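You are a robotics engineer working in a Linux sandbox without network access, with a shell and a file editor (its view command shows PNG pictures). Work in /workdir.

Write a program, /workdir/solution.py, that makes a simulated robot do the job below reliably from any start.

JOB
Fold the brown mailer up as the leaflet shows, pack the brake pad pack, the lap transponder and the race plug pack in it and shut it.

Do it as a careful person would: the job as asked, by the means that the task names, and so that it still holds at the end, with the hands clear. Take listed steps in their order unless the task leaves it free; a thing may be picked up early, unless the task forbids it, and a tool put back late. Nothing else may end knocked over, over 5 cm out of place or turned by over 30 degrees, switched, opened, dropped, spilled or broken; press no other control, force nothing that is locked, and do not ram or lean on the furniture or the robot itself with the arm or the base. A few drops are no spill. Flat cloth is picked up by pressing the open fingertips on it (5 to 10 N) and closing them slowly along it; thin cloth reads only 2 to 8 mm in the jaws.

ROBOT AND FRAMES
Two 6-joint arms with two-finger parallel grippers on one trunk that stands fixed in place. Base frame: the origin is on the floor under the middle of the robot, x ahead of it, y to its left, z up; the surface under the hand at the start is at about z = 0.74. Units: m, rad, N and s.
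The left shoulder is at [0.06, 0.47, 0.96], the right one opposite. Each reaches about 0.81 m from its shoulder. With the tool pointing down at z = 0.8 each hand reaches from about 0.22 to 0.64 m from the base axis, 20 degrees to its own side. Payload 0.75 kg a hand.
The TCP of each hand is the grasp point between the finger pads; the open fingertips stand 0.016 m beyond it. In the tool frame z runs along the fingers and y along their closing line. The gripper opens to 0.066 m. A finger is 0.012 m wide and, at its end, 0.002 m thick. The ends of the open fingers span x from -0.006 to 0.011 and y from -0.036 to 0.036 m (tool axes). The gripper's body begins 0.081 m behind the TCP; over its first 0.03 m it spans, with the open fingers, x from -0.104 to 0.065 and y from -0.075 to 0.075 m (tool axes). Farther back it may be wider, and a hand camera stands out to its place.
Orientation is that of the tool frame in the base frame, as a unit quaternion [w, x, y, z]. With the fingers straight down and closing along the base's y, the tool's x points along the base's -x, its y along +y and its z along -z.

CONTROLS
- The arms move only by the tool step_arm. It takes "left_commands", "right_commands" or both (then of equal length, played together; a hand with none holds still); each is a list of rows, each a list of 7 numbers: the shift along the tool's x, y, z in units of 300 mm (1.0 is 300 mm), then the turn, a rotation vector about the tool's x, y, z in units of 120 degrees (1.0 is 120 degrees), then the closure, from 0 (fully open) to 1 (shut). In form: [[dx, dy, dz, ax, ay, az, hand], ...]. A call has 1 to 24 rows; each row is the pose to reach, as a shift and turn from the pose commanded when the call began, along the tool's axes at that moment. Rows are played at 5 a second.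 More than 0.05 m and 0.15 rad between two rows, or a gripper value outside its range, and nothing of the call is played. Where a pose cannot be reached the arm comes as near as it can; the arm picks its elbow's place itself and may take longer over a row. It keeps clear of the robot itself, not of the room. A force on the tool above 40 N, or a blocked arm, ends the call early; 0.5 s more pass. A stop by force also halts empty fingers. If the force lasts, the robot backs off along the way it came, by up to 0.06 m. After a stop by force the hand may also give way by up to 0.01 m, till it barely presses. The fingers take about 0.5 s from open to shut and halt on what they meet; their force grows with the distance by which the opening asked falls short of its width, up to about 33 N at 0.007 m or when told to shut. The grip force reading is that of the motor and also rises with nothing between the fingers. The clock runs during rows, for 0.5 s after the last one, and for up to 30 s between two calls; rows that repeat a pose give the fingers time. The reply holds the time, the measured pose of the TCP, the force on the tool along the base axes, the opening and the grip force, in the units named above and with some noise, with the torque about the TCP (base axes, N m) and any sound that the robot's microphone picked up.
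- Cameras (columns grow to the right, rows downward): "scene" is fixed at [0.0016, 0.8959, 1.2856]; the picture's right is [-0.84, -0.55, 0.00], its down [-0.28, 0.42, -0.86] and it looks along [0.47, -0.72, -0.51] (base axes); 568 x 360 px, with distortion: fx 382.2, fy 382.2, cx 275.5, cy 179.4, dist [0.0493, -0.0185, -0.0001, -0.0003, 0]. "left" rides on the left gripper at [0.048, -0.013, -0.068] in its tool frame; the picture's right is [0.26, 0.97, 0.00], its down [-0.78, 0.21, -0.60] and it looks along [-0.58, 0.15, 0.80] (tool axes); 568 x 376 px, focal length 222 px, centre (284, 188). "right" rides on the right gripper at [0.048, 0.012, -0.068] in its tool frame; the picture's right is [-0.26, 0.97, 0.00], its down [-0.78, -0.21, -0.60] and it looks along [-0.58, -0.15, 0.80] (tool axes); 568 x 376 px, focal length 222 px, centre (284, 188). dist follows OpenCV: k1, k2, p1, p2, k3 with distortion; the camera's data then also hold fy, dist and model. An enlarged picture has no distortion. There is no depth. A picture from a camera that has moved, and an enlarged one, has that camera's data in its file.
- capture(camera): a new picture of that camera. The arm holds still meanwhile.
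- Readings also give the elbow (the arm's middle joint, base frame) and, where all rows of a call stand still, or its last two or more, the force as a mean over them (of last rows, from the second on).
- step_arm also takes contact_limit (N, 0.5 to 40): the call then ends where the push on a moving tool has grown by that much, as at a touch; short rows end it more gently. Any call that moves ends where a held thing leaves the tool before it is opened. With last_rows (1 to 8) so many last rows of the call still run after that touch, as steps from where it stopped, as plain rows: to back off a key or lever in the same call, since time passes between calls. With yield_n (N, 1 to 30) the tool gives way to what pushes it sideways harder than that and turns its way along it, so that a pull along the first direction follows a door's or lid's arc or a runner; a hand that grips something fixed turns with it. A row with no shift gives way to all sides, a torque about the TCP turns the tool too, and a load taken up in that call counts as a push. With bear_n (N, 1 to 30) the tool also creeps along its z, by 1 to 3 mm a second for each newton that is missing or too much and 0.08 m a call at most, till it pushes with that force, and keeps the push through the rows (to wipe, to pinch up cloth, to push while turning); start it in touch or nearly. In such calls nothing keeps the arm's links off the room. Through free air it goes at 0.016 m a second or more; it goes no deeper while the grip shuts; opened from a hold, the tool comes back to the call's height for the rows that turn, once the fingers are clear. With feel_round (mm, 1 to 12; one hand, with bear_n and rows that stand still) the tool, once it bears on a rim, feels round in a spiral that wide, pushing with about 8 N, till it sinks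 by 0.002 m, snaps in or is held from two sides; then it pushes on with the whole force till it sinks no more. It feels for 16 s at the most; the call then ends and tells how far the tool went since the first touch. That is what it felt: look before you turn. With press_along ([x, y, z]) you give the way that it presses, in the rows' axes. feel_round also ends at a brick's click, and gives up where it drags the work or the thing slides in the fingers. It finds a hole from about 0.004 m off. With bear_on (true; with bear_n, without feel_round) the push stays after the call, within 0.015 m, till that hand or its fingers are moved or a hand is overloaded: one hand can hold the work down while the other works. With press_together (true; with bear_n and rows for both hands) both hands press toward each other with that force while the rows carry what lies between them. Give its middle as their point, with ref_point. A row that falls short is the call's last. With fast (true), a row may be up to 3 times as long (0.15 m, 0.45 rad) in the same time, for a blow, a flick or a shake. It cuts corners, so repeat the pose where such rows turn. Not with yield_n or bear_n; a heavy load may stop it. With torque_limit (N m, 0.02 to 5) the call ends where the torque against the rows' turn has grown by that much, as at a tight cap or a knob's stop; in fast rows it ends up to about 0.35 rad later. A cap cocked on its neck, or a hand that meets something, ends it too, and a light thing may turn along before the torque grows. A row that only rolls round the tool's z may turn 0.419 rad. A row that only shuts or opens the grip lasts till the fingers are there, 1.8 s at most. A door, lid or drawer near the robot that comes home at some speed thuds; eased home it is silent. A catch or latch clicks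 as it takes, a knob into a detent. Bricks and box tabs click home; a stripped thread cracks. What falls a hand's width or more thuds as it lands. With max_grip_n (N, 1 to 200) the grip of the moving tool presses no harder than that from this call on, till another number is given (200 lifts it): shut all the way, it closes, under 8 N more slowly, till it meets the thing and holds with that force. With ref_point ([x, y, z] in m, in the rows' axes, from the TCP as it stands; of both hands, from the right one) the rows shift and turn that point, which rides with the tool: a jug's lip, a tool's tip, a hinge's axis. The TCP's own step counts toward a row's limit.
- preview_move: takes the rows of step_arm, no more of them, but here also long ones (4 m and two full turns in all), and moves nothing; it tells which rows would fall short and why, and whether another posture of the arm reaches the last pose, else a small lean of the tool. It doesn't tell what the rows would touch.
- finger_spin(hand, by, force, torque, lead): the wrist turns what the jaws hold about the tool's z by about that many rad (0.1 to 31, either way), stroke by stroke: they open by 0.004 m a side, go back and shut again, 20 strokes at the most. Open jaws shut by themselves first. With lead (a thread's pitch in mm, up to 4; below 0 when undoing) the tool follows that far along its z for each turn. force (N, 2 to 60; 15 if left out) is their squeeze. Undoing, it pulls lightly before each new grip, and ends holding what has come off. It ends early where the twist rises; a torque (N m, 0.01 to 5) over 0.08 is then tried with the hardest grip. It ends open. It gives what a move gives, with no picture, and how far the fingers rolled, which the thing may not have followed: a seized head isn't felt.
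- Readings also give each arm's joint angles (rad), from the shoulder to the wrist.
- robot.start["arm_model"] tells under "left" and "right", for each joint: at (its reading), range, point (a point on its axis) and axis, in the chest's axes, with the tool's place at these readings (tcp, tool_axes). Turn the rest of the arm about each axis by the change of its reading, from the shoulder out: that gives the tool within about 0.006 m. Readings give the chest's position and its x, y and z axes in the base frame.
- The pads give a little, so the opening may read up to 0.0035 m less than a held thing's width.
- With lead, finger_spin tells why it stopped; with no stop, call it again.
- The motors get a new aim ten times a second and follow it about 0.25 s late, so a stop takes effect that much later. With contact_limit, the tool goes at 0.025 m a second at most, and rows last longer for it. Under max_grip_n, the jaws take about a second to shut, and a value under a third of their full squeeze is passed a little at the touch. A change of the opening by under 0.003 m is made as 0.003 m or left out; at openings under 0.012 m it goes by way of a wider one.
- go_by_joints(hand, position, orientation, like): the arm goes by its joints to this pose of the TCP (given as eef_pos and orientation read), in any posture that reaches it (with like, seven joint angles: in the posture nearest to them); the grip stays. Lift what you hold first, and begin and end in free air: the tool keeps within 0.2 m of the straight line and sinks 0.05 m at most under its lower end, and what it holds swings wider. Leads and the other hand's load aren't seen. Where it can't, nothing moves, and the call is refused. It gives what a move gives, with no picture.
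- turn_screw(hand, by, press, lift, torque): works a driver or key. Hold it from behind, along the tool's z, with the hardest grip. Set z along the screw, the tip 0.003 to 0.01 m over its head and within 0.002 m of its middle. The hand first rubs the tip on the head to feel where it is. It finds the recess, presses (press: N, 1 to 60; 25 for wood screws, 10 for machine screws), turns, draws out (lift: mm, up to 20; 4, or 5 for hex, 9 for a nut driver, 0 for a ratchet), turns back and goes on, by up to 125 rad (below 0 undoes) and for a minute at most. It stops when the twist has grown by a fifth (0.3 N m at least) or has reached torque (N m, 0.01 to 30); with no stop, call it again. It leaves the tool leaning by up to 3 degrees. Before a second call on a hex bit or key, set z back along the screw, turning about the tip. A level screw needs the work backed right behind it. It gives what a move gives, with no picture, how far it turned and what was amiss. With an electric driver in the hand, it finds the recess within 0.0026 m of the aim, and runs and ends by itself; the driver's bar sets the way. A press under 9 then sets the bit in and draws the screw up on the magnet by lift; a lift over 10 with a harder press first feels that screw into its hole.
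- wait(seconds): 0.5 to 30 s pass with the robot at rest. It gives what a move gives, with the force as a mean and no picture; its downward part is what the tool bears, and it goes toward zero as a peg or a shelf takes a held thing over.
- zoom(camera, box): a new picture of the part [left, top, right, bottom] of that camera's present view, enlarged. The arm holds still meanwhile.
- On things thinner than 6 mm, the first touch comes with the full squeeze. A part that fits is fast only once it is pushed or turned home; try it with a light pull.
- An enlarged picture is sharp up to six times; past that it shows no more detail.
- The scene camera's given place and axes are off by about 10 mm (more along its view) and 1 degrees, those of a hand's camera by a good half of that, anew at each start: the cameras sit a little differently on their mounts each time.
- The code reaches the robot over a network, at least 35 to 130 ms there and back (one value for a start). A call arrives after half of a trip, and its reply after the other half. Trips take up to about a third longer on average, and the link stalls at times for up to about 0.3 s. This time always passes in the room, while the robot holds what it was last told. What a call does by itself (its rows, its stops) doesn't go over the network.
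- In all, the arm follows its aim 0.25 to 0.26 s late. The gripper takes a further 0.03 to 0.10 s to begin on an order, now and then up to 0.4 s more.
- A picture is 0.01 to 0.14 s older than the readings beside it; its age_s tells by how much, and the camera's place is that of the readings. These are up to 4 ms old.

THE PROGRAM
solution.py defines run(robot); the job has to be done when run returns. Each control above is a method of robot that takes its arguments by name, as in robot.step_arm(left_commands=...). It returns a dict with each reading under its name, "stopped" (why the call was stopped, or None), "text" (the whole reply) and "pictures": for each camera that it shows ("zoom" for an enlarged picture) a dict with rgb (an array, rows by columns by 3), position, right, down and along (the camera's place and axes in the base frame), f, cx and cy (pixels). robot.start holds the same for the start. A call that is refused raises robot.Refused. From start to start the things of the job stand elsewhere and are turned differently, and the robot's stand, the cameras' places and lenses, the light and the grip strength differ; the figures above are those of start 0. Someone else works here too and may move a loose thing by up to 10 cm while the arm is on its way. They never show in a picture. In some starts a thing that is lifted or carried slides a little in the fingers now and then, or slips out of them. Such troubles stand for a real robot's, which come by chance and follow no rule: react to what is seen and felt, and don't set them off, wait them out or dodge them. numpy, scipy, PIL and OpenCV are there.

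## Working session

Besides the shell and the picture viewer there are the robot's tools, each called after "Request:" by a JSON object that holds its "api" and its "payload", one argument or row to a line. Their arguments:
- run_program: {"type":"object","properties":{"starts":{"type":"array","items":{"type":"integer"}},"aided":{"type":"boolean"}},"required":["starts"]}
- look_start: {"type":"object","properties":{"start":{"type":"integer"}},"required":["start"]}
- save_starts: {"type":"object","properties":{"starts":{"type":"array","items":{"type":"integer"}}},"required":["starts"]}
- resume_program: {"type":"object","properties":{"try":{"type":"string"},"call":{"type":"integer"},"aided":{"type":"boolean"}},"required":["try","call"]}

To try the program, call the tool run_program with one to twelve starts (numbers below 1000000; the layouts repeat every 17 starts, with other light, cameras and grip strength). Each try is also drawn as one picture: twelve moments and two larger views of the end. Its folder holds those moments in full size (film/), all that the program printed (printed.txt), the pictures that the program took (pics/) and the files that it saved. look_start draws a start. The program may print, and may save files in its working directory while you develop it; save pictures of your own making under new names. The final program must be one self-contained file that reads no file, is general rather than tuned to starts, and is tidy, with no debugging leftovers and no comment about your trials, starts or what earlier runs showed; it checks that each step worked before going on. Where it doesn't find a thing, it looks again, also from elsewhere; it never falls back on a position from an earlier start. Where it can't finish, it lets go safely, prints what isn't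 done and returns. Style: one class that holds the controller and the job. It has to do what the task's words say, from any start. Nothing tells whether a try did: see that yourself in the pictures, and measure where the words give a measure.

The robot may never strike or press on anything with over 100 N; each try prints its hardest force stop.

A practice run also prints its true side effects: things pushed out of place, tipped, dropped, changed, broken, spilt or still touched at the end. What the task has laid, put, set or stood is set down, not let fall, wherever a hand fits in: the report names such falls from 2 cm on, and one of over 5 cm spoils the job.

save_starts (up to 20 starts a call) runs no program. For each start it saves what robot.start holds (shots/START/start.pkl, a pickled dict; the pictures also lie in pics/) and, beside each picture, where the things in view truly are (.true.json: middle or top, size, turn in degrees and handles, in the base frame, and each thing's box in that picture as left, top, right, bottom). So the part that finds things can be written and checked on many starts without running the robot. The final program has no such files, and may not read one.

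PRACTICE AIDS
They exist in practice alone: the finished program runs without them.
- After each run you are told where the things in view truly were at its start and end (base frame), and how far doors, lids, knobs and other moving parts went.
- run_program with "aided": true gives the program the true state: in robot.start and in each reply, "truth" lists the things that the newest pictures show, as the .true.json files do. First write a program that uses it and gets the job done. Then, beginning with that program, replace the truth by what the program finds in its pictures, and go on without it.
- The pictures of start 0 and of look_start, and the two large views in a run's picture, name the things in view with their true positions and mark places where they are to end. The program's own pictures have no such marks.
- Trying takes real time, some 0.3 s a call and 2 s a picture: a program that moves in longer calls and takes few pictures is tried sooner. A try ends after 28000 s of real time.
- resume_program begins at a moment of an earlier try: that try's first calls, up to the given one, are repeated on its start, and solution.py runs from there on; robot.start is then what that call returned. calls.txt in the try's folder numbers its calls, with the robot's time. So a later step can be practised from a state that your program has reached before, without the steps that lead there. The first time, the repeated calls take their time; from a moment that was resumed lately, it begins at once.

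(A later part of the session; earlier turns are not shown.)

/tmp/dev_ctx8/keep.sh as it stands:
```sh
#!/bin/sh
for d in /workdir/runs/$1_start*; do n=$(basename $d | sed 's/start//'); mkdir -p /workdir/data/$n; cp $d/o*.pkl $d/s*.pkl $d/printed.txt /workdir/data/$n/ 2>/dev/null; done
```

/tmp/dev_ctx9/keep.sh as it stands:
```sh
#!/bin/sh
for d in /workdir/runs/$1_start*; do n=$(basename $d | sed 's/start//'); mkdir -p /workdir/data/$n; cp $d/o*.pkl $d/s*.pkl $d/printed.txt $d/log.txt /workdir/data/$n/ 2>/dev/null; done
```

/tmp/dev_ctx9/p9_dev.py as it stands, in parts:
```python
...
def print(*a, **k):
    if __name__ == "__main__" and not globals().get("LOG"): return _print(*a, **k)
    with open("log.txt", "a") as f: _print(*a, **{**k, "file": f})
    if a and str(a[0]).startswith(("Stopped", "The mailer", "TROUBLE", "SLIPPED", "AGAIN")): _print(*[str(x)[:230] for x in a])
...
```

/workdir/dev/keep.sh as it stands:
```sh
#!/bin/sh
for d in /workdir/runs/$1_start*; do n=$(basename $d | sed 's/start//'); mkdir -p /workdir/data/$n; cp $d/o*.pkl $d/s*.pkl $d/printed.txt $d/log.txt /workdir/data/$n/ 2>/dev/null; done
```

Request:
{"api": "run_program", "payload": {
  "starts": [8,5,6,11,12,14,15,16],
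  "aided": true
}}

```text
start 8: the program ran to its end; ended at 880 s after 483 calls; force stops 1, the hardest at 40 N; side effects: none; picture: runs/062_start8/film.png
truly, at the start (base frame, m): brown mailer middle [0.371, -0.079, 0.741], turned -109.0 degrees; brake pad pack middle [0.504, 0.258, 0.748], turned -168.0 degrees; brown mailer inside top [0.374, -0.08, 0.743], turned -109.0 degrees; lap transponder middle [0.604, -0.308, 0.749], turned -151.0 degrees; race plug pack middle [0.42, -0.351, 0.751], turned 123.0 degrees; brown mailer left front ear middle [0.329, 0.051, 0.741], turned to -0.0 degrees (shut 90.0, open 0.0); brown mailer front wall middle [0.292, -0.051, 0.741], turned to 0.0 degrees (shut 90.0, open 0.0); brown mailer right wall top middle [0.321, -0.221, 0.741], turned to 0.0 degrees (shut 90.0, open 0.0); brown mailer right inner wall middle [0.31, -0.252, 0.741], turned to 0.0 degrees (shut 90.0, open 0.0); brown mailer right outer wall middle [0.332, -0.19, 0.741], turned to -0.0 degrees (shut 90.0, open 0.0); brown mailer left outer wall middle [0.409, 0.033, 0.741], turned to -0.0 degrees (shut 90.0, open 0.0); brown mailer left wall top middle [0.42, 0.064, 0.741], turned to 0.0 degrees (shut 90.0, open 0.0); brown mailer right back ear middle [0.412, -0.208, 0.741], turned to 0.0 degrees (shut 90.0, open 0.0); brown mailer left inner wall middle [0.431, 0.094, 0.741], turned to 0.0 degrees (shut 90.0, open 0.0); brown mailer right front ear middle [0.257, -0.154, 0.741], turned to -0.0 degrees (shut 90.0, open 0.0); brown mailer right lid wing middle [0.495, -0.227, 0.741], turned to 0.0 degrees (shut 90.0, open 0.0)
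truly, at the end (base frame, m): brown mailer middle [0.385, -0.003, 0.741], turned -90.0 degrees; brown mailer left wall top middle [0.384, 0.082, 0.801], turned to 81.0 degrees (shut 90.0, open 0.0); brown mailer right wall top middle [0.385, -0.088, 0.801], turned to 80.7 degrees (shut 90.0, open 0.0); brown mailer left outer wall middle [0.384, 0.085, 0.771], turned to 89.6 degrees (shut 90.0, open 0.0); brown mailer left lid wing middle [0.385, 0.074, 0.777], turned to 90.2 degrees (shut 90.0, open 0.0); brown mailer left inner wall middle [0.384, 0.078, 0.773], turned to 98.2 degrees (shut 90.0, open 0.0); brown mailer right outer wall middle [0.385, -0.092, 0.771], turned to 89.6 degrees (shut 90.0, open 0.0); brown mailer right lid wing middle [0.386, -0.08, 0.777], turned to 90.1 degrees (shut 90.0, open 0.0); brown mailer right inner wall middle [0.385, -0.084, 0.773], turned to 98.5 degrees (shut 90.0, open 0.0); brown mailer lid middle [0.385, -0.003, 0.799], turned to 90.8 degrees (shut 90.0, open 0.0); brown mailer tuck flap middle [0.333, -0.003, 0.771], turned to 88.7 degrees (shut 90.0, open 0.0); brown mailer front wall middle [0.33, -0.003, 0.771], turned to 89.2 degrees (shut 90.0, open 0.0); brown mailer back wall middle [0.438, -0.003, 0.771], turned to 91.1 degrees (shut 90.0, open 0.0)
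truly, parts that move: brown mailer left front ear turns from 90 (shut) to 0 (open) degrees: -0 at the start, -37.5 to 160.9 on the way, 89.9 at the end; brown mailer front wall turns from 90 (shut) to 0 (open) degrees: 0 at the start, 0 to 149.2 on the way, 89.2 at the end; brown mailer right wall top turns from 90 (shut) to 0 (open) degrees: 0 at the start, -0.4 to 98.2 on the way, 80.7 at the end; brown mailer right inner wall turns from 90 (shut) to 0 (open) degrees: 0 at the start, 0 to 106.8 on the way, 98.5 at the end; brown mailer right outer wall turns from 90 (shut) to 0 (open) degrees: -0 at the start, -0 to 90.4 on the way, 89.6 at the end; brown mailer left outer wall turns from 90 (shut) to 0 (open) degrees: -0 at the start, -0 to 90.4 on the way, 89.6 at the end; brown mailer left wall top turns from 90 (shut) to 0 (open) degrees: 0 at the start, -0.4 to 98.8 on the way, 81 at the end; brown mailer right back ear turns from 90 (shut) to 0 (open) degrees: 0 at the start, -27.6 to 159.3 on the way, 89.5 at the end
TROUBLE #241 time: 428.6 | stops so far: 1, the hardest at 40 N | stopped in row 5 (left hand): the force on the tool passed its limit at 40 N (the readings are from after the stop); the commanded pose is now the measured one
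The mailer is folded, packed and shut.

start 5: the program ran to its end; ended at 821 s after 443 calls; force stops 0; side effects: none; picture: runs/062_start5/film.png
truly, at the start (base frame, m): brown mailer middle [0.361, 0.004, 0.741], turned -90.0 degrees; brake pad pack middle [0.498, 0.306, 0.748], turned 74.0 degrees; brown mailer inside top [0.365, 0.004, 0.743], turned -90.0 degrees; lap transponder middle [0.56, -0.348, 0.749], turned 84.0 degrees; race plug pack middle [0.412, -0.36, 0.751], turned 53.0 degrees; brown mailer left outer wall middle [0.362, 0.122, 0.741], turned to -0.0 degrees (shut 90.0, open 0.0); brown mailer left front ear middle [0.28, 0.113, 0.741], turned to -0.0 degrees (shut 90.0, open 0.0); brown mailer front wall middle [0.278, 0.005, 0.741], turned to 0.0 degrees (shut 90.0, open 0.0); brown mailer left wall top middle [0.363, 0.155, 0.741], turned to 0.0 degrees (shut 90.0, open 0.0); brown mailer left back ear middle [0.444, 0.112, 0.741], turned to 0.0 degrees (shut 90.0, open 0.0); brown mailer back wall middle [0.445, 0.003, 0.741], turned to -0.0 degrees (shut 90.0, open 0.0); brown mailer left inner wall middle [0.363, 0.187, 0.741], turned to 0.0 degrees (shut 90.0, open 0.0); brown mailer right outer wall middle [0.361, -0.114, 0.741], turned to -0.0 degrees (shut 90.0, open 0.0); brown mailer right front ear middle [0.279, -0.104, 0.741], turned to -0.0 degrees (shut 90.0, open 0.0); brown mailer left lid wing middle [0.528, 0.101, 0.741], turned to 0.0 degrees (shut 90.0, open 0.0); brown mailer lid middle [0.527, 0.003, 0.741], turned to -0.0 degrees (shut 90.0, open 0.0)
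truly, at the end (base frame, m): brown mailer middle [0.383, -0.004, 0.741], turned -89.0 degrees; brown mailer left wall top middle [0.381, 0.081, 0.801], turned to 81.9 degrees (shut 90.0, open 0.0); brown mailer right wall top middle [0.384, -0.089, 0.801], turned to 80.4 degrees (shut 90.0, open 0.0); brown mailer left outer wall middle [0.381, 0.084, 0.771], turned to 89.6 degrees (shut 90.0, open 0.0); brown mailer left lid wing middle [0.382, 0.072, 0.777], turned to 90.8 degrees (shut 90.0, open 0.0); brown mailer left inner wall middle [0.381, 0.077, 0.772], turned to 97.3 degrees (shut 90.0, open 0.0); brown mailer right outer wall middle [0.384, -0.093, 0.771], turned to 89.6 degrees (shut 90.0, open 0.0); brown mailer right inner wall middle [0.384, -0.086, 0.773], turned to 98.8 degrees (shut 90.0, open 0.0); brown mailer lid middle [0.383, -0.004, 0.798], turned to 91.3 degrees (shut 90.0, open 0.0); brown mailer front wall middle [0.328, -0.005, 0.771], turned to 89.2 degrees (shut 90.0, open 0.0); brown mailer tuck flap middle [0.331, -0.005, 0.77], turned to 88.3 degrees (shut 90.0, open 0.0); brown mailer back wall middle [0.436, -0.003, 0.771], turned to 91.2 degrees (shut 90.0, open 0.0)
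truly, parts that move: brown mailer left outer wall turns from 90 (shut) to 0 (open) degrees: -0 at the start, -0 to 90.5 on the way, 89.6 at the end; brown mailer left front ear turns from 90 (shut) to 0 (open) degrees: -0 at the start, -32.9 to 158.7 on the way, 89.8 at the end; brown mailer front wall turns from 90 (shut) to 0 (open) degrees: 0 at the start, 0 to 148.2 on the way, 89.2 at the end; brown mailer left wall top turns from 90 (shut) to 0 (open) degrees: 0 at the start, -0.4 to 98.9 on the way, 81.9 at the end; brown mailer left back ear turns from 90 (shut) to 0 (open) degrees: 0 at the start, -25.7 to 159.5 on the way, 89.9 at the end; brown mailer back wall turns from 90 (shut) to 0 (open) degrees: -0 at the start, -0 to 147.2 on the way, 91.2 at the end; brown mailer left inner wall turns from 90 (shut) to 0 (open) degrees: 0 at the start, 0 to 104.8 on the way, 97.3 at the end; brown mailer right outer wall turns from 90 (shut) to 0 (open) degrees: -0 at the start, -0.2 to 90.5 on the way, 89.6 at the end
The mailer is folded, packed and shut.

start 6: the program ran to its end; ended at 859 s after 463 calls; force stops 0; side effects: none; picture: runs/062_start6/film.png
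truly, at the start (base frame, m): brown mailer middle [0.357, -0.155, 0.741], turned -86.0 degrees; brake pad pack middle [0.359, 0.323, 0.748], turned 158.0 degrees; brown mailer inside top [0.361, -0.155, 0.743], turned -86.0 degrees; lap transponder middle [0.557, -0.371, 0.749], turned 133.0 degrees; race plug pack middle [0.671, -0.309, 0.751], turned 116.0 degrees; brown mailer right inner wall middle [0.368, -0.338, 0.741], turned to 0.0 degrees (shut 90.0, open 0.0); brown mailer right wall top middle [0.366, -0.306, 0.741], turned to 0.0 degrees (shut 90.0, open 0.0); brown mailer right outer wall middle [0.364, -0.273, 0.741], turned to -0.0 degrees (shut 90.0, open 0.0); brown mailer right back ear middle [0.446, -0.259, 0.741], turned to 0.0 degrees (shut 90.0, open 0.0); brown mailer left inner wall middle [0.345, 0.027, 0.741], turned to 0.0 degrees (shut 90.0, open 0.0); brown mailer left wall top middle [0.347, -0.005, 0.741], turned to 0.0 degrees (shut 90.0, open 0.0); brown mailer left front ear middle [0.268, -0.052, 0.741], turned to -0.0 degrees (shut 90.0, open 0.0); brown mailer left outer wall middle [0.349, -0.038, 0.741], turned to -0.0 degrees (shut 90.0, open 0.0); brown mailer right front ear middle [0.282, -0.269, 0.741], turned to -0.0 degrees (shut 90.0, open 0.0); brown mailer right lid wing middle [0.529, -0.243, 0.741], turned to 0.0 degrees (shut 90.0, open 0.0); brown mailer left back ear middle [0.432, -0.042, 0.741], turned to 0.0 degrees (shut 90.0, open 0.0)
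truly, at the end (base frame, m): brown mailer middle [0.379, -0.001, 0.741], turned -89.0 degrees; brown mailer left wall top middle [0.379, 0.084, 0.801], turned to 81.8 degrees (shut 90.0, open 0.0); brown mailer right wall top middle [0.38, -0.086, 0.801], turned to 80.0 degrees (shut 90.0, open 0.0); brown mailer left outer wall middle [0.379, 0.088, 0.771], turned to 89.6 degrees (shut 90.0, open 0.0); brown mailer left inner wall middle [0.379, 0.08, 0.772], turned to 97.5 degrees (shut 90.0, open 0.0); brown mailer left lid wing middle [0.38, 0.076, 0.777], turned to 91.3 degrees (shut 90.0, open 0.0); brown mailer right outer wall middle [0.38, -0.089, 0.771], turned to 89.6 degrees (shut 90.0, open 0.0); brown mailer right lid wing middle [0.381, -0.078, 0.777], turned to 90.7 degrees (shut 90.0, open 0.0); brown mailer right inner wall middle [0.38, -0.082, 0.773], turned to 99.2 degrees (shut 90.0, open 0.0); brown mailer lid middle [0.38, -0.001, 0.798], turned to 91.3 degrees (shut 90.0, open 0.0); brown mailer front wall middle [0.325, -0.001, 0.771], turned to 89.3 degrees (shut 90.0, open 0.0); brown mailer tuck flap middle [0.328, -0.001, 0.77], turned to 88.3 degrees (shut 90.0, open 0.0); brown mailer back wall middle [0.433, 0.0, 0.771], turned to 91.1 degrees (shut 90.0, open 0.0)
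truly, parts that move: brown mailer right inner wall turns from 90 (shut) to 0 (open) degrees: 0 at the start, 0 to 108.6 on the way, 99.2 at the end; brown mailer right wall top turns from 90 (shut) to 0 (open) degrees: 0 at the start, -0.4 to 98.2 on the way, 80 at the end; brown mailer right outer wall turns from 90 (shut) to 0 (open) degrees: -0 at the start, -0.1 to 90.4 on the way, 89.6 at the end; brown mailer right back ear turns from 90 (shut) to 0 (open) degrees: 0 at the start, -27.8 to 159.9 on the way, 89.5 at the end; brown mailer left inner wall turns from 90 (shut) to 0 (open) degrees: 0 at the start, 0 to 102.1 on the way, 97.5 at the end; brown mailer left wall top turns from 90 (shut) to 0 (open) degrees: 0 at the start, -0.4 to 98.3 on the way, 81.8 at the end; brown mailer left front ear turns from 90 (shut) to 0 (open) degrees: -0 at the start, -42.2 to 158.7 on the way, 89.8 at the end; brown mailer left outer wall turns from 90 (shut) to 0 (open) degrees: -0 at the start, -0 to 90.4 on the way, 89.6 at the end
TROUBLE #447 time: 832.8 | stopped in row 8 (right hand): the held thing left the tool; the commanded pose is now the measured one
The mailer is folded, packed and shut.

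start 11: the program ran to its end; ended at 882 s after 487 calls; force stops 0; side effects: none; picture: runs/062_start11/film.png
truly, at the start (base frame, m): brown mailer middle [0.362, 0.023, 0.741], turned -63.0 degrees; brake pad pack middle [0.442, 0.347, 0.748], turned -152.0 degrees; brown mailer inside top [0.366, 0.025, 0.743], turned -63.0 degrees; lap transponder middle [0.511, -0.215, 0.749], turned -81.0 degrees; race plug pack middle [0.331, -0.394, 0.751], turned -152.0 degrees; brown mailer left outer wall middle [0.309, 0.128, 0.741], turned to -0.0 degrees (shut 90.0, open 0.0); brown mailer left wall top middle [0.294, 0.157, 0.741], turned to 0.0 degrees (shut 90.0, open 0.0); brown mailer left back ear middle [0.386, 0.157, 0.741], turned to 0.0 degrees (shut 90.0, open 0.0); brown mailer left front ear middle [0.24, 0.083, 0.741], turned to -0.0 degrees (shut 90.0, open 0.0); brown mailer back wall middle [0.437, 0.061, 0.741], turned to -0.0 degrees (shut 90.0, open 0.0); brown mailer front wall middle [0.288, -0.015, 0.741], turned to 0.0 degrees (shut 90.0, open 0.0); brown mailer left inner wall middle [0.279, 0.186, 0.741], turned to 0.0 degrees (shut 90.0, open 0.0); brown mailer left lid wing middle [0.466, 0.186, 0.741], turned to 0.0 degrees (shut 90.0, open 0.0); brown mailer lid middle [0.51, 0.098, 0.741], turned to -0.0 degrees (shut 90.0, open 0.0); brown mailer right front ear middle [0.338, -0.111, 0.741], turned to -0.0 degrees (shut 90.0, open 0.0); brown mailer right outer wall middle [0.416, -0.082, 0.741], turned to -0.0 degrees (shut 90.0, open 0.0)
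truly, at the end (base frame, m): brown mailer middle [0.379, -0.001, 0.741], turned -91.0 degrees; brown mailer left wall top middle [0.381, 0.084, 0.801], turned to 82.4 degrees (shut 90.0, open 0.0); brown mailer right wall top middle [0.377, -0.086, 0.801], turned to 81.5 degrees (shut 90.0, open 0.0); brown mailer left outer wall middle [0.382, 0.088, 0.771], turned to 89.6 degrees (shut 90.0, open 0.0); brown mailer left lid wing middle [0.382, 0.076, 0.777], turned to 89.4 degrees (shut 90.0, open 0.0); brown mailer left inner wall middle [0.381, 0.081, 0.772], turned to 96.8 degrees (shut 90.0, open 0.0); brown mailer right outer wall middle [0.377, -0.089, 0.771], turned to 89.6 degrees (shut 90.0, open 0.0); brown mailer right lid wing middle [0.379, -0.078, 0.777], turned to 90.1 degrees (shut 90.0, open 0.0); brown mailer right inner wall middle [0.377, -0.082, 0.773], turned to 97.7 degrees (shut 90.0, open 0.0); brown mailer lid middle [0.38, -0.001, 0.798], turned to 91.5 degrees (shut 90.0, open 0.0); brown mailer front wall middle [0.325, 0.001, 0.771], turned to 89.3 degrees (shut 90.0, open 0.0); brown mailer tuck flap middle [0.328, 0.0, 0.77], turned to 88.1 degrees (shut 90.0, open 0.0); brown mailer back wall middle [0.433, -0.002, 0.771], turned to 91.0 degrees (shut 90.0, open 0.0)
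truly, parts that move: brown mailer left outer wall turns from 90 (shut) to 0 (open) degrees: -0 at the start, -0 to 90.4 on the way, 89.6 at the end; brown mailer left wall top turns from 90 (shut) to 0 (open) degrees: 0 at the start, -0.4 to 98.8 on the way, 82.4 at the end; brown mailer left back ear turns from 90 (shut) to 0 (open) degrees: 0 at the start, -29 to 161.1 on the way, 89.5 at the end; brown mailer left front ear turns from 90 (shut) to 0 (open) degrees: -0 at the start, -39.1 to 160.6 on the way, 89.5 at the end; brown mailer back wall turns from 90 (shut) to 0 (open) degrees: -0 at the start, -0 to 148.7 on the way, 91 at the end; brown mailer front wall turns from 90 (shut) to 0 (open) degrees: 0 at the start, 0 to 149.6 on the way, 89.3 at the end; brown mailer left inner wall turns from 90 (shut) to 0 (open) degrees: 0 at the start, 0 to 104.6 on the way, 96.8 at the end; brown mailer left lid wing turns from 90 (shut) to 0 (open) degrees: 0 at the start, -0.6 to 153.6 on the way, 89.4 at the end
The mailer is folded, packed and shut.

start 12: the program ran to its end; ended at 853 s after 468 calls; force stops 0; side effects: none; picture: runs/062_start12/film.png
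truly, at the start (base frame, m): brown mailer middle [0.344, 0.044, 0.741], turned -107.0 degrees; brake pad pack middle [0.38, 0.339, 0.748], turned 122.0 degrees; brown mailer inside top [0.348, 0.043, 0.743], turned -107.0 degrees; lap transponder middle [0.403, -0.258, 0.749], turned 148.0 degrees; race plug pack middle [0.564, -0.339, 0.751], turned -107.0 degrees; brown mailer left front ear middle [0.298, 0.172, 0.741], turned to -0.0 degrees (shut 90.0, open 0.0); brown mailer left outer wall middle [0.379, 0.157, 0.741], turned to -0.0 degrees (shut 90.0, open 0.0); brown mailer right inner wall middle [0.29, -0.131, 0.741], turned to 0.0 degrees (shut 90.0, open 0.0); brown mailer right wall top middle [0.3, -0.1, 0.741], turned to 0.0 degrees (shut 90.0, open 0.0); brown mailer front wall middle [0.265, 0.069, 0.741], turned to 0.0 degrees (shut 90.0, open 0.0); brown mailer left wall top middle [0.389, 0.189, 0.741], turned to 0.0 degrees (shut 90.0, open 0.0); brown mailer right outer wall middle [0.309, -0.068, 0.741], turned to -0.0 degrees (shut 90.0, open 0.0); brown mailer right back ear middle [0.391, -0.084, 0.741], turned to 0.0 degrees (shut 90.0, open 0.0); brown mailer left inner wall middle [0.398, 0.219, 0.741], turned to 0.0 degrees (shut 90.0, open 0.0); brown mailer left back ear middle [0.455, 0.124, 0.741], turned to 0.0 degrees (shut 90.0, open 0.0); brown mailer back wall middle [0.424, 0.02, 0.741], turned to -0.0 degrees (shut 90.0, open 0.0)
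truly, at the end (base frame, m): brown mailer middle [0.379, -0.002, 0.741], turned -89.0 degrees; brown mailer left wall top middle [0.377, 0.083, 0.801], turned to 80.1 degrees (shut 90.0, open 0.0); brown mailer right wall top middle [0.381, -0.088, 0.801], turned to 81.4 degrees (shut 90.0, open 0.0); brown mailer left front ear middle [0.347, 0.082, 0.77], turned to 89.9 degrees (shut 90.0, open 0.0); brown mailer left outer wall middle [0.377, 0.086, 0.771], turned to 89.6 degrees (shut 90.0, open 0.0); brown mailer right outer wall middle [0.381, -0.091, 0.771], turned to 89.6 degrees (shut 90.0, open 0.0); brown mailer left lid wing middle [0.378, 0.075, 0.777], turned to 90.2 degrees (shut 90.0, open 0.0); brown mailer left inner wall middle [0.377, 0.079, 0.773], turned to 99.1 degrees (shut 90.0, open 0.0); brown mailer right lid wing middle [0.381, -0.079, 0.777], turned to 90.4 degrees (shut 90.0, open 0.0); brown mailer right inner wall middle [0.381, -0.084, 0.773], turned to 97.8 degrees (shut 90.0, open 0.0); brown mailer lid middle [0.379, -0.002, 0.798], turned to 91.2 degrees (shut 90.0, open 0.0); brown mailer front wall middle [0.325, -0.003, 0.771], turned to 89.2 degrees (shut 90.0, open 0.0); brown mailer tuck flap middle [0.328, -0.003, 0.77], turned to 88.3 degrees (shut 90.0, open 0.0); brown mailer back wall middle [0.432, -0.001, 0.771], turned to 91.2 degrees (shut 90.0, open 0.0); mailer leaflet middle [0.755, 0.074, 0.873], turned -77.0 degrees
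truly, parts that move: brown mailer left front ear turns from 90 (shut) to 0 (open) degrees: -0 at the start, -39.1 to 160.7 on the way, 89.9 at the end; brown mailer left outer wall turns from 90 (shut) to 0 (open) degrees: -0 at the start, -0 to 90.4 on the way, 89.6 at the end; brown mailer right inner wall turns from 90 (shut) to 0 (open) degrees: 0 at the start, 0 to 100.4 on the way, 97.8 at the end; brown mailer right wall top turns from 90 (shut) to 0 (open) degrees: 0 at the start, -0.4 to 98.1 on the way, 81.4 at the end; brown mailer front wall turns from 90 (shut) to 0 (open) degrees: 0 at the start, 0 to 149.5 on the way, 89.2 at the end; brown mailer left wall top turns from 90 (shut) to 0 (open) degrees: 0 at the start, -0.5 to 98.2 on the way, 80.1 at the end; brown mailer right outer wall turns from 90 (shut) to 0 (open) degrees: -0 at the start, -0 to 90.4 on the way, 89.6 at the end; brown mailer right back ear turns from 90 (shut) to 0 (open) degrees: 0 at the start, -27.8 to 159.3 on the way, 89.5 at the end
The mailer is folded, packed and shut.

start 14: the program ran to its end; ended at 851 s after 470 calls; force stops 0; side effects: none; picture: runs/062_start14/film.png
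truly, at the start (base frame, m): brown mailer middle [0.359, 0.071, 0.741], turned -78.0 degrees; brake pad pack middle [0.332, 0.324, 0.748], turned 167.0 degrees; brown mailer inside top [0.363, 0.072, 0.743], turned -78.0 degrees; lap transponder middle [0.446, -0.355, 0.749], turned 59.0 degrees; race plug pack middle [0.297, -0.264, 0.751], turned 153.0 degrees; brown mailer right inner wall middle [0.397, -0.108, 0.741], turned to 0.0 degrees (shut 90.0, open 0.0); brown mailer right wall top middle [0.39, -0.076, 0.741], turned to 0.0 degrees (shut 90.0, open 0.0); brown mailer front wall middle [0.277, 0.054, 0.741], turned to 0.0 degrees (shut 90.0, open 0.0); brown mailer left front ear middle [0.256, 0.161, 0.741], turned to -0.0 degrees (shut 90.0, open 0.0); brown mailer right outer wall middle [0.383, -0.044, 0.741], turned to -0.0 degrees (shut 90.0, open 0.0); brown mailer right front ear middle [0.301, -0.052, 0.741], turned to -0.0 degrees (shut 90.0, open 0.0); brown mailer left outer wall middle [0.334, 0.187, 0.741], turned to -0.0 degrees (shut 90.0, open 0.0); brown mailer left wall top middle [0.327, 0.219, 0.741], turned to 0.0 degrees (shut 90.0, open 0.0); brown mailer right back ear middle [0.462, -0.018, 0.741], turned to 0.0 degrees (shut 90.0, open 0.0); brown mailer back wall middle [0.441, 0.089, 0.741], turned to -0.0 degrees (shut 90.0, open 0.0); brown mailer left inner wall middle [0.321, 0.251, 0.741], turned to 0.0 degrees (shut 90.0, open 0.0)
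truly, at the end (base frame, m): brown mailer middle [0.383, 0.002, 0.741], turned -88.0 degrees; brown mailer left wall top middle [0.379, 0.087, 0.801], turned to 82.4 degrees (shut 90.0, open 0.0); brown mailer right wall top middle [0.386, -0.083, 0.801], turned to 81.2 degrees (shut 90.0, open 0.0); brown mailer left outer wall middle [0.379, 0.09, 0.771], turned to 89.6 degrees (shut 90.0, open 0.0); brown mailer left lid wing middle [0.38, 0.079, 0.777], turned to 89.0 degrees (shut 90.0, open 0.0); brown mailer right outer wall middle [0.386, -0.087, 0.771], turned to 89.6 degrees (shut 90.0, open 0.0); brown mailer left inner wall middle [0.379, 0.083, 0.772], turned to 96.9 degrees (shut 90.0, open 0.0); brown mailer right lid wing middle [0.386, -0.075, 0.777], turned to 89.3 degrees (shut 90.0, open 0.0); brown mailer right inner wall middle [0.386, -0.08, 0.773], turned to 98.0 degrees (shut 90.0, open 0.0); brown mailer lid middle [0.383, 0.002, 0.799], turned to 90.7 degrees (shut 90.0, open 0.0); brown mailer tuck flap middle [0.331, 0.0, 0.771], turned to 88.9 degrees (shut 90.0, open 0.0); brown mailer front wall middle [0.328, 0.0, 0.771], turned to 89.2 degrees (shut 90.0, open 0.0); brown mailer back wall middle [0.436, 0.004, 0.771], turned to 91.2 degrees (shut 90.0, open 0.0); mailer leaflet middle [0.77, -0.088, 0.873], turned -87.0 degrees
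truly, parts that move: brown mailer right inner wall turns from 90 (shut) to 0 (open) degrees: 0 at the start, 0 to 104.7 on the way, 98 at the end; brown mailer right wall top turns from 90 (shut) to 0 (open) degrees: 0 at the start, -0.5 to 98.1 on the way, 81.2 at the end; brown mailer front wall turns from 90 (shut) to 0 (open) degrees: 0 at the start, 0 to 147.3 on the way, 89.2 at the end; brown mailer left front ear turns from 90 (shut) to 0 (open) degrees: -0 at the start, -29.2 to 160.4 on the way, 89.8 at the end; brown mailer right outer wall turns from 90 (shut) to 0 (open) degrees: -0 at the start, -0.2 to 90.4 on the way, 89.6 at the end; brown mailer right front ear turns from 90 (shut) to 0 (open) degrees: -0 at the start, -29.2 to 158.5 on the way, 89.5 at the end; brown mailer left outer wall turns from 90 (shut) to 0 (open) degrees: -0 at the start, -0 to 90.4 on the way, 89.6 at the end; brown mailer left wall top turns from 90 (shut) to 0 (open) degrees: 0 at the start, -0.4 to 99 on the way, 82.4 at the end
The mailer is folded, packed and shut.

start 15: the program ran to its end; ended at 849 s after 461 calls; force stops 0; side effects: none; picture: runs/062_start15/film.png
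truly, at the start (base frame, m): brown mailer middle [0.415, -0.14, 0.741], turned -20.0 degrees; brake pad pack middle [0.446, 0.355, 0.748], turned -161.0 degrees; brown mailer inside top [0.416, -0.136, 0.743], turned -20.0 degrees; lap transponder middle [0.511, -0.356, 0.749], turned -83.0 degrees; race plug pack middle [0.408, -0.334, 0.751], turned -162.0 degrees; brown mailer front wall middle [0.386, -0.218, 0.741], turned to 0.0 degrees (shut 90.0, open 0.0); brown mailer right front ear middle [0.489, -0.255, 0.741], turned to -0.0 degrees (shut 90.0, open 0.0); brown mailer left back ear middle [0.341, -0.025, 0.741], turned to 0.0 degrees (shut 90.0, open 0.0); brown mailer left front ear middle [0.285, -0.179, 0.741], turned to -0.0 degrees (shut 90.0, open 0.0); brown mailer left lid wing middle [0.38, 0.05, 0.741], turned to 0.0 degrees (shut 90.0, open 0.0); brown mailer left inner wall middle [0.243, -0.077, 0.741], turned to 0.0 degrees (shut 90.0, open 0.0); brown mailer left wall top middle [0.273, -0.088, 0.741], turned to 0.0 degrees (shut 90.0, open 0.0); brown mailer left outer wall middle [0.304, -0.099, 0.741], turned to -0.0 degrees (shut 90.0, open 0.0); brown mailer right outer wall middle [0.526, -0.181, 0.741], turned to -0.0 degrees (shut 90.0, open 0.0); brown mailer right wall top middle [0.557, -0.192, 0.741], turned to 0.0 degrees (shut 90.0, open 0.0); brown mailer back wall middle [0.444, -0.061, 0.741], turned to -0.0 degrees (shut 90.0, open 0.0)
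truly, at the end (base frame, m): brown mailer middle [0.385, 0.001, 0.741], turned -90.0 degrees; brown mailer left wall top middle [0.384, 0.086, 0.801], turned to 81.0 degrees (shut 90.0, open 0.0); brown mailer right wall top middle [0.385, -0.084, 0.801], turned to 81.0 degrees (shut 90.0, open 0.0); brown mailer left outer wall middle [0.384, 0.09, 0.771], turned to 89.6 degrees (shut 90.0, open 0.0); brown mailer left inner wall middle [0.384, 0.083, 0.773], turned to 98.2 degrees (shut 90.0, open 0.0); brown mailer right outer wall middle [0.385, -0.087, 0.771], turned to 89.6 degrees (shut 90.0, open 0.0); brown mailer right inner wall middle [0.385, -0.08, 0.773], turned to 98.3 degrees (shut 90.0, open 0.0); brown mailer lid middle [0.385, 0.001, 0.798], turned to 91.3 degrees (shut 90.0, open 0.0); brown mailer front wall middle [0.33, 0.001, 0.771], turned to 89.3 degrees (shut 90.0, open 0.0); brown mailer tuck flap middle [0.333, 0.001, 0.77], turned to 88.2 degrees (shut 90.0, open 0.0); brown mailer back wall middle [0.438, 0.001, 0.771], turned to 91.1 degrees (shut 90.0, open 0.0)
truly, parts that move: brown mailer front wall turns from 90 (shut) to 0 (open) degrees: 0 at the start, 0 to 149 on the way, 89.3 at the end; brown mailer right front ear turns from 90 (shut) to 0 (open) degrees: -0 at the start, -36.5 to 159.6 on the way, 89.5 at the end; brown mailer left back ear turns from 90 (shut) to 0 (open) degrees: 0 at the start, -23.5 to 161.6 on the way, 90 at the end; brown mailer left front ear turns from 90 (shut) to 0 (open) degrees: -0 at the start, -36.5 to 159.3 on the way, 89.9 at the end; brown mailer left lid wing turns from 90 (shut) to 0 (open) degrees: 0 at the start, 0 to 156.7 on the way, 92.5 at the end; brown mailer left inner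 wall turns from 90 (shut) to 0 (open) degrees: 0 at the start, 0 to 100 on the way, 98.2 at the end; brown mailer left wall top turns from 90 (shut) to 0 (open) degrees: 0 at the start, -0.4 to 98.2 on the way, 81 at the end; brown mailer left outer wall turns from 90 (shut) to 0 (open) degrees: -0 at the start, -0 to 90.4 on the way, 89.6 at the end
The mailer is folded, packed and shut.

start 16: the program ran to its end; ended at 929 s after 493 calls; force stops 0; side effects: none; picture: runs/062_start16/film.png
truly, at the start (base frame, m): brown mailer middle [0.333, 0.03, 0.741], turned -83.0 degrees; brake pad pack middle [0.388, 0.375, 0.748], turned 100.0 degrees; brown mailer inside top [0.337, 0.031, 0.743], turned -83.0 degrees; lap transponder middle [0.509, -0.126, 0.749], turned -85.0 degrees; race plug pack middle [0.438, -0.254, 0.751], turned 17.0 degrees; brown mailer left outer wall middle [0.319, 0.147, 0.741], turned to -0.0 degrees (shut 90.0, open 0.0); brown mailer left wall top middle [0.315, 0.18, 0.741], turned to 0.0 degrees (shut 90.0, open 0.0); brown mailer right wall top middle [0.351, -0.12, 0.741], turned to 0.0 degrees (shut 90.0, open 0.0); brown mailer right inner wall middle [0.355, -0.152, 0.741], turned to 0.0 degrees (shut 90.0, open 0.0); brown mailer left inner wall middle [0.311, 0.212, 0.741], turned to 0.0 degrees (shut 90.0, open 0.0); brown mailer left back ear middle [0.402, 0.148, 0.741], turned to 0.0 degrees (shut 90.0, open 0.0); brown mailer right outer wall middle [0.347, -0.087, 0.741], turned to -0.0 degrees (shut 90.0, open 0.0); brown mailer left front ear middle [0.239, 0.128, 0.741], turned to -0.0 degrees (shut 90.0, open 0.0); brown mailer right front ear middle [0.265, -0.087, 0.741], turned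 to -0.0 degrees (shut 90.0, open 0.0); brown mailer back wall middle [0.416, 0.04, 0.741], turned to -0.0 degrees (shut 90.0, open 0.0); brown mailer right back ear middle [0.428, -0.068, 0.741], turned to 0.0 degrees (shut 90.0, open 0.0)
truly, at the end (base frame, m): brown mailer middle [0.386, -0.003, 0.741], turned -90.0 degrees; brown mailer inside top [0.39, -0.003, 0.743], turned -90.0 degrees; brown mailer left wall top middle [0.386, 0.082, 0.801], turned to 81.0 degrees (shut 90.0, open 0.0); brown mailer left outer wall middle [0.386, 0.086, 0.771], turned to 89.6 degrees (shut 90.0, open 0.0); brown mailer left lid wing middle [0.387, 0.074, 0.777], turned to 89.0 degrees (shut 90.0, open 0.0); brown mailer left inner wall middle [0.386, 0.079, 0.773], turned to 98.3 degrees (shut 90.0, open 0.0); brown mailer lid middle [0.386, -0.003, 0.798], turned to 91.5 degrees (shut 90.0, open 0.0); brown mailer front wall middle [0.331, -0.003, 0.771], turned to 89.4 degrees (shut 90.0, open 0.0); brown mailer tuck flap middle [0.334, -0.003, 0.77], turned to 88.0 degrees (shut 90.0, open 0.0); brown mailer back wall middle [0.439, -0.003, 0.771], turned to 91.0 degrees (shut 90.0, open 0.0); brown mailer right wall top middle [0.385, -0.088, 0.801], turned to 80.9 degrees (shut 90.0, open 0.0); brown mailer right inner wall middle [0.385, -0.084, 0.773], turned to 98.3 degrees (shut 90.0, open 0.0); brown mailer right outer wall middle [0.385, -0.091, 0.771], turned to 89.6 degrees (shut 90.0, open 0.0); mailer leaflet middle [0.762, 0.073, 0.873], turned -78.0 degrees
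truly, parts that move: brown mailer left outer wall turns from 90 (shut) to 0 (open) degrees: -0 at the start, -0 to 90.4 on the way, 89.6 at the end; brown mailer left wall top turns from 90 (shut) to 0 (open) degrees: 0 at the start, -0.4 to 98.9 on the way, 81 at the end; brown mailer right wall top turns from 90 (shut) to 0 (open) degrees: 0 at the start, -0.4 to 97.9 on the way, 80.9 at the end; brown mailer right inner wall turns from 90 (shut) to 0 (open) degrees: 0 at the start, 0 to 107.9 on the way, 98.3 at the end; brown mailer left inner wall turns from 90 (shut) to 0 (open) degrees: 0 at the start, 0 to 103.9 on the way, 98.3 at the end; brown mailer left back ear turns from 90 (shut) to 0 (open) degrees: 0 at the start, -27.8 to 160.4 on the way, 89.5 at the end; brown mailer right outer wall turns from 90 (shut) to 0 (open) degrees: -0 at the start, -0.2 to 90.4 on the way, 89.6 at the end; brown mailer left front ear turns from 90 (shut) to 0 (open) degrees: -0 at the start, -31 to 160.2 on the way, 89.5 at the end
AGAIN tuck_in right
AGAIN tuck_in right
Stopped: the step 'tuck in' did not work. Not done: shutting the lid.
```

```bash
cd /workdir; sh dev/keep.sh 062; tail -32 data/062_16/log.txt | cut -c1-220; df -h /workdir | tail -1; cat dev/t_obs.py
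```

```text
[obs t=728 #416] q0.87 moved [ 0.  2. -0.]  | 
[obs t=759 #428] q0.81 moved [ 7. -2. -0.] front=89 lid=5 LW=49 RW=50 | 
[wings over t=779 #432] l [-49.  50. 123.]/[-2.5  5.8  0.8] r [ 48.  51. 124.]/[2.  7.2 1.2]
[obs t=786 #438] q0.89 moved [3. 1. 0.] lid=4 LW=88 RW=95(91) | 
[obs t=795 #443] q0.83 moved [ 0. -0. -0.] lid=3 tuck=-0 | l [-91. -24.  59.]/[-3.2 -1.8 -5. ]
[105 t=811 #447] l [-91. -24.  59.]/[-3.7 -1.6 -5.3]
[obs t=817 #453] q0.77 moved [ 1. -0.  1.] lid=3 tuck=54 | l [-91. -24.  59.]/[-3.7 -1.6 -5.3]
[lid 62 t=831 #456] l [-92. -23.  59.]/[-3.7 -1.3 -5.4] r [ 14. -23. 105.]/[ 1.9 -0.1 -2.1]
[obs t=835 #461] q0.77 moved [-0. -0. -0.] lid=33 tuck=55 | l [-91. -23.  59.]/[-3.2 -1.4 -5.4]
[62 t=845 #464] l [-92. -24.  59.]/[-3.5 -1.4 -5.5] r [  4. -30.  86.]/[ 0.2 -1.3 -1.1]
   pressed #467 r [  4.2 -46.5  63.1]/[ 0.8 -0.7 -3.3] g48.4 F[ 6. -5.  4.]
[obs t=861 #471] q0.89 moved [-0. -0. -0.] lid=90 tuck=74(88) | l [-92. -24.  59.]/[-3.5 -1.3 -5.5]
AGAIN tuck_in right
[62 t=876 #474] l [-92. -23.  58.]/[-3.2 -1.2 -5.7] r [  8. -25.  84.]/[ 4.9  3.5 -2.8]
   pressed #477 r [  4.1 -47.8  62.8]/[ 0.7 -2.1 -3.6] g47.7 F[11. -8.  5.]
[obs t=891 #481] q0.90 moved [ 0. -0. -0.] lid=90 tuck=73(88) | l [-92. -23.  58.]/[-3.6 -0.9 -5.8]
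AGAIN tuck_in right
[62 t=907 #484] l [-92. -24.  58.]/[-3.8 -1.4 -5.6] r [  8. -25.  85.]/[ 4.3  3.3 -2.5]
   pressed #487 r [  4.6 -47.5  62.8]/[ 1.3 -1.8 -3.6] g48.8 F[10. -8.  4.]
[obs t=922 #491] q0.89 moved [-0.  0.  0.] lid=90 tuck=73(88) | l [-92. -23.  58.]/[-3.5 -1.1 -5.7]
Traceback (most recent call last):
  File "solution.py", line 1968, in work
    step()
    ~~~~^^
  File "solution.py", line 1907, in shut
    self.until(self.is_shut, self.tuck_in, hand)
    ~~~~~~~~~~^^^^^^^^^^^^^^^^^^^^^^^^^^^^^^^^^^
  File "solution.py", line 1091, in until
    raise Stuck("the step '%s' did not work" % step.__name__.replace("_", " "))
<run_path>.Stuck: the step 'tuck in' did not work

Stopped: the step 'tuck in' did not work. Not done: shutting the lid.
/dev/vda        252G  4.2G   77G   6% /
import sys,time
exec(open('/workdir/dev/obs.py').read())
cv2.setNumThreads(1)
def ab(n): return "".join(w[0] for w in n.split()).upper() if " " in n else n
def one(f,draw=False):
    o=obs(f)
    if not o['label'].startswith('obs'): return
    p,a,known,m=truth_state(o)
    s=Packer(Fake(shot(0))); s.place,s.angles,s.base=o['place'],o['angles'],o['base']
    if m and m['tilt']>5: s.base='back'
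    cr=[c for c in o['label'][4:].split(',') if c]; t=time.time(); V=o['views']
    for v in V: s.evidence(v,V)
    x,sd,q=s.fit_mailer(V,cr)
    c=s.folded(x); ctr=c[0][0]+c[1][0]@[0,0,.0014]
    e=np.r_[(ctr[:2]-p[:2])*1000,np.degrees(wrap(x[2]-p[2]))]; E={n:x[3+i]-a[n] for i,n in enumerate(PANELS) if n in known}
    if draw:
        ims=[]
        for v in V:
            im=bright(v['image']); im[v['hidden']]=im[v['hidden']]//2+np.uint8([40,0,60])
            for px in s.in_sight(v,x,c)[1]: cv2.circle(im,(int(px[0]*16-8),int(px[1]*16-8)),12,(0,255,0),-1,cv2.LINE_AA,4)
            ims.append(im)
        return ims
    return '%s q%.2f %5.1f %5.1f %5.1f %.0fs | %s | %s'%(f[14:-4].replace('/o','/'),q,*e,time.time()-t,' '.join('%s %.0f%+.1f(%.1f)'%(ab(n),a[n],E.get(n,np.nan),sd[3+list(PANELS).index(n)]) for n in cr),' '.join('%s %.0f%+.0f'%(ab(n),a[n],d) for n,d in E.items() if abs(d)>3 and n not in cr))
if __name__=='__main__':
    if sys.argv[1]=='draw':
        save('/tmp/a.png',tile(sum([one('/workdir/data/%s/o%s.pkl'%tuple(a.split('/')),True) for a in sys.argv[2:]],[]),3))
    else:
        from multiprocessing import Pool
        fs=sum([sorted(glob.glob('/workdir/data/%s/o*.pkl'%a)) for a in sys.argv[1:]],[])
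        for r in Pool(2).imap(one,fs):
            if r: print(r)
```

```bash
cd /workdir; python3 dev/t_obs.py draw 062_16/471 062_16/453 && python3 -c "
import cv2; im=cv2.imread('/tmp/a.png'); print(im.shape)"
```

```text
(752, 1704, 3)
```

View /tmp/a.png

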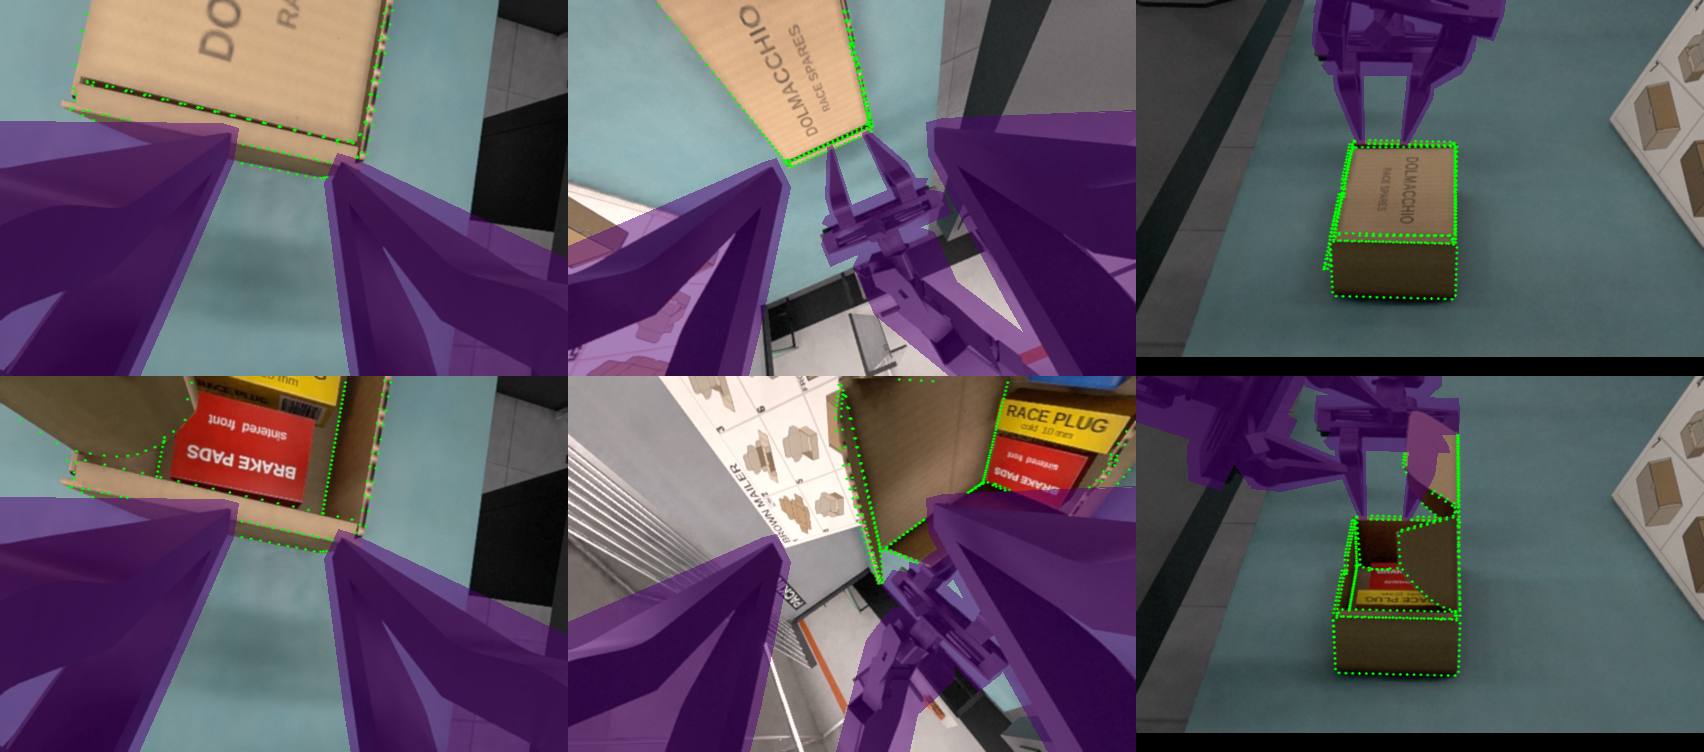

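```bash
cd /workdir; for s in 8 5 6 11 12 14 15 16; do echo == $s; grep -E "^pick|in hand|sounds|end height|^place|^slid|aside" data/062_$s/log.txt | cut -c1-70 | sed 's/   */ /g; s/brake pad pack/B/; s/lap transponder/T/; s/race plug pack/P/; s/{.*//; s/\[.click., .click.\]//' | tr '\n' ';'; echo; grep "packed b" data/062_$s/log.txt | tail -1; grep -o "q0\.[0-9]*" data/062_$s/log.txt | sort | head -3 | tr '\n' ' '; grep -o "ERR\[[^]]*\]" data/062_$s/log.txt | tr '\n' ' '; echo; done
```

```text
== 8
pick B left 0.86 [-0.001 -0. -0.016];aside B [0.51 0.3 0.202];slid 17 17 [ 0.0017 -0.008 -0.0538];slid 4 4 [ 0.0004 -0.0007 -0.0107];place [ 0.0146 -0.0005 -0.0091] ;slid 5 5 [ 0.002 -0.0002 0.0015]; end height 10.6; sounds 0 ; end height 11.1; sounds 0 ;pick B left 0.87 [-0.001 -0. -0.022]; in hand 0.85 [-0. 0.001 1.602];pick T right 0.83 [-0. -0. -0.02]; in hand 0.81 [ 0. -0.001 1.565];pick P right 0.94 [-0. 0.001 0.005]; in hand 0.61 [ 0. -0. 1.561];
    packed brake [-43.   1.  11.] 269 t0; lap t [46.  4. 12.] -89 t0; race  [ 3.  2. 14.] 89 t0;
q0.76 q0.82 q0.84 
== 5
slid 4 4 [-0.0002 0.0015 -0.0025];place [-0.0002 0.0015 -0.0017] ;slid 4 4 [-0.0003 -0.0014 0.0047]; end height 13.3; sounds 0 ; end height 11.6; sounds 0 ;pick B left 0.84 [-0.001 -0. 0.015]; in hand 0.91 [-0. 0.001 1.564];pick T right 0.87 [-0. 0. 0.051]; in hand 0.79 [ 0. -0. 1.585];pick P right 0.78 [ 0. 0.001 -0.005]; in hand 0.65 [0.009 0. 1.559];
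    packed brake [-43.   5.  11.] 89 t0; lap t [46.  4. 12.] 90 t0; race  [ 3.  0. 14.] 90 t0;
q0.87 q0.92 q0.92 
== 6
slid 25 25 [ 0.0023 -0.017 0.0122];slid 5 5 [ 0.001 -0.0015 0.006 ];place [ 0.0062 -0.0012 0.0081] ;slid 5 5 [0.0012 0.0012 0.0141]; end height 13.5; sounds 0 ; end height 13.6; sounds 0 ;pick B left 0.83 [0.078 0.028 0.053];pick B left 0.95 [ 0. -0. -0.001]; in hand 0.85 [0.007 0.002 1.562];pick T right 0.9 [0. 0. 0.006]; in hand 0.80 [ 0.001 -0.001 1.603];pick P right 0.91 [-0. 0. 0.039]; in hand 0.85 [ 0. -0.001 1.536];
    packed brake [-41.   6.  11.] 91 t0; lap t [45.  4. 12.] 93 t0; race  [ 4.  5. 14.] 270 t0;
q0.83 q0.85 q0.85 
== 11
pick T right 0.8 [0.001 0.001 0.017];aside T [ 0.51 -0.28 1.726];slid 16 16 [0.0019 0.0016 0.0583];slid 4 4 [0.0004 0.0005 0.0074];place [0.0002 0.0003 0.0079] ; end height 12.2; sounds 0 ; end height 21.8; sounds 0 ;pick B left 0.81 [ 0.049 -0.044 -0.099];pick B left 0.88 [ 0.014 -0.013 0.017]; in hand 0.89 [0.004 0.001 1.574];pick T right 0.83 [-0. -0.001 0.016]; in hand 0.86 [-0. 0. 1.521];pick P right 0.92 [ 0. 0.002 -0.015]; in hand 0.65 [-0.001 0. 1.552];
    packed brake [-43.   5.  11.] 269 t0; lap t [46.  5. 12.] -88 t0; race  [ 2.  3. 14.] 90 t0;
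q0.83 q0.85 q0.85 
== 12
pick T right 0.88 [ 0.001 -0.001 -0.001];aside T [ 0.41 -0.3 3.291];slid 14 14 [ 0.0004 0.0071 -0.0536];slid 4 4 [-0.0005 0.0007 -0.0104];place [ 0.0004 0.0007 -0.009 ] ; end height 11.0; sounds 0 ; end height 17.6; sounds 0 ;pick B left 0.94 [ 0. 0. -0.029]; in hand 0.84 [0.001 0.001 1.617];pick T right 0.89 [ 0.001 -0. -0.007]; in hand 0.80 [-0.003 -0. 1.595];pick P right 0.56 [ 0.001 -0.001 -0.065]; in hand 0.69 [ 0.003 -0.001 1.587];
    packed brake [-43.   5.  11.] 89 t0; lap t [46.  2. 12.] 93 t0; race  [ 3.  3. 14.] -89 t0;
q0.84 q0.85 q0.89 
== 14
pick B left 0.93 [0.001 0.001 0.011];aside B [0.33 0.36 2.919];slid 14 14 [0.0027 0.005 0.0319];place [0.0034 0.0051 0.0319] ;slid 5 5 [-0.0006 0.0002 0.0083]; end height 14.3; sounds 0 ; end height 12.9; sounds 0 ;pick B left 0.96 [0.001 0. 0.023]; in hand 0.83 [0.004 0. 1.624];pick T right 0.86 [ 0.002 -0. -0.083]; in hand 0.75 [ 0.001 -0.001 1.601];pick P right 0.93 [ 0.002 -0.001 -0.055]; in hand 0.75 [0.001 0. 1.578];
    packed brake [-41.   2.  11.] 89 t0; lap t [47.  4. 12.] 90 t0; race  [ 3.  5. 14.] 90 t0;
q0.80 q0.83 q0.83 ERR[ 1.8  0.5 -0.3] 
== 15
slid 30 43 [ 0.004 -0.0093 0.1052];slid 18 18 [ 0.0001 -0.0097 0.0678];slid 5 5 [-0.0011 0.0014 -0.0015];place [-0.0017 0.0017 -0. ] ; end height 8.6; sounds 0 ; end height 19.3; sounds 0 ;pick B left 0.93 [-0.001 0.001 -0.003]; in hand 0.85 [0.005 0.001 1.599];pick T right 0.84 [-0.002 -0.001 -0.069]; in hand 0.84 [ 0.001 -0.001 1.554];pick P right 0.93 [-0.001 0.001 -0.033]; in hand 0.75 [ 0. -0. 1.537];
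    packed brake [-43.   7.  11.] 90 t0; lap t [45.  7. 12.] -89 t0; race  [ 3.  3. 14.] 90 t0;
q0.76 q0.87 q0.87 
== 16
pick P right 0.93 [ 0. 0.001 -0.005];aside P [ 0.47 -0.28 0.288];pick T right 0.8 [ 0. -0.002 0. ];aside T [ 0.55 -0.36 1.663];slid 11 11 [-0.0051 0.0026 0.0243];slid 4 4 [-0.0008 -0.0006 0.006 ];place [-0.0006 -0.0006 0.006 ] ; end height 11.8; sounds 0 ; end height 17.5; sounds 0 ;pick B left 0.95 [ 0. -0.001 -0.017]; in hand 0.84 [0.007 0.001 1.622];pick T right 0.89 [ 0. 0. -0.008]; in hand 0.79 [ 0. -0. 1.571];pick P right 0.93 [ 0. 0. -0.013]; in hand 0.65 [ 0.001 -0. 1.571];
    packed brake [-43.   5.  11.] 91 t0; lap t [46.  4. 12.] -89 t0; race  [ 3.  1. 14.] -89 t0;
q0.72 q0.77 q0.77 
```

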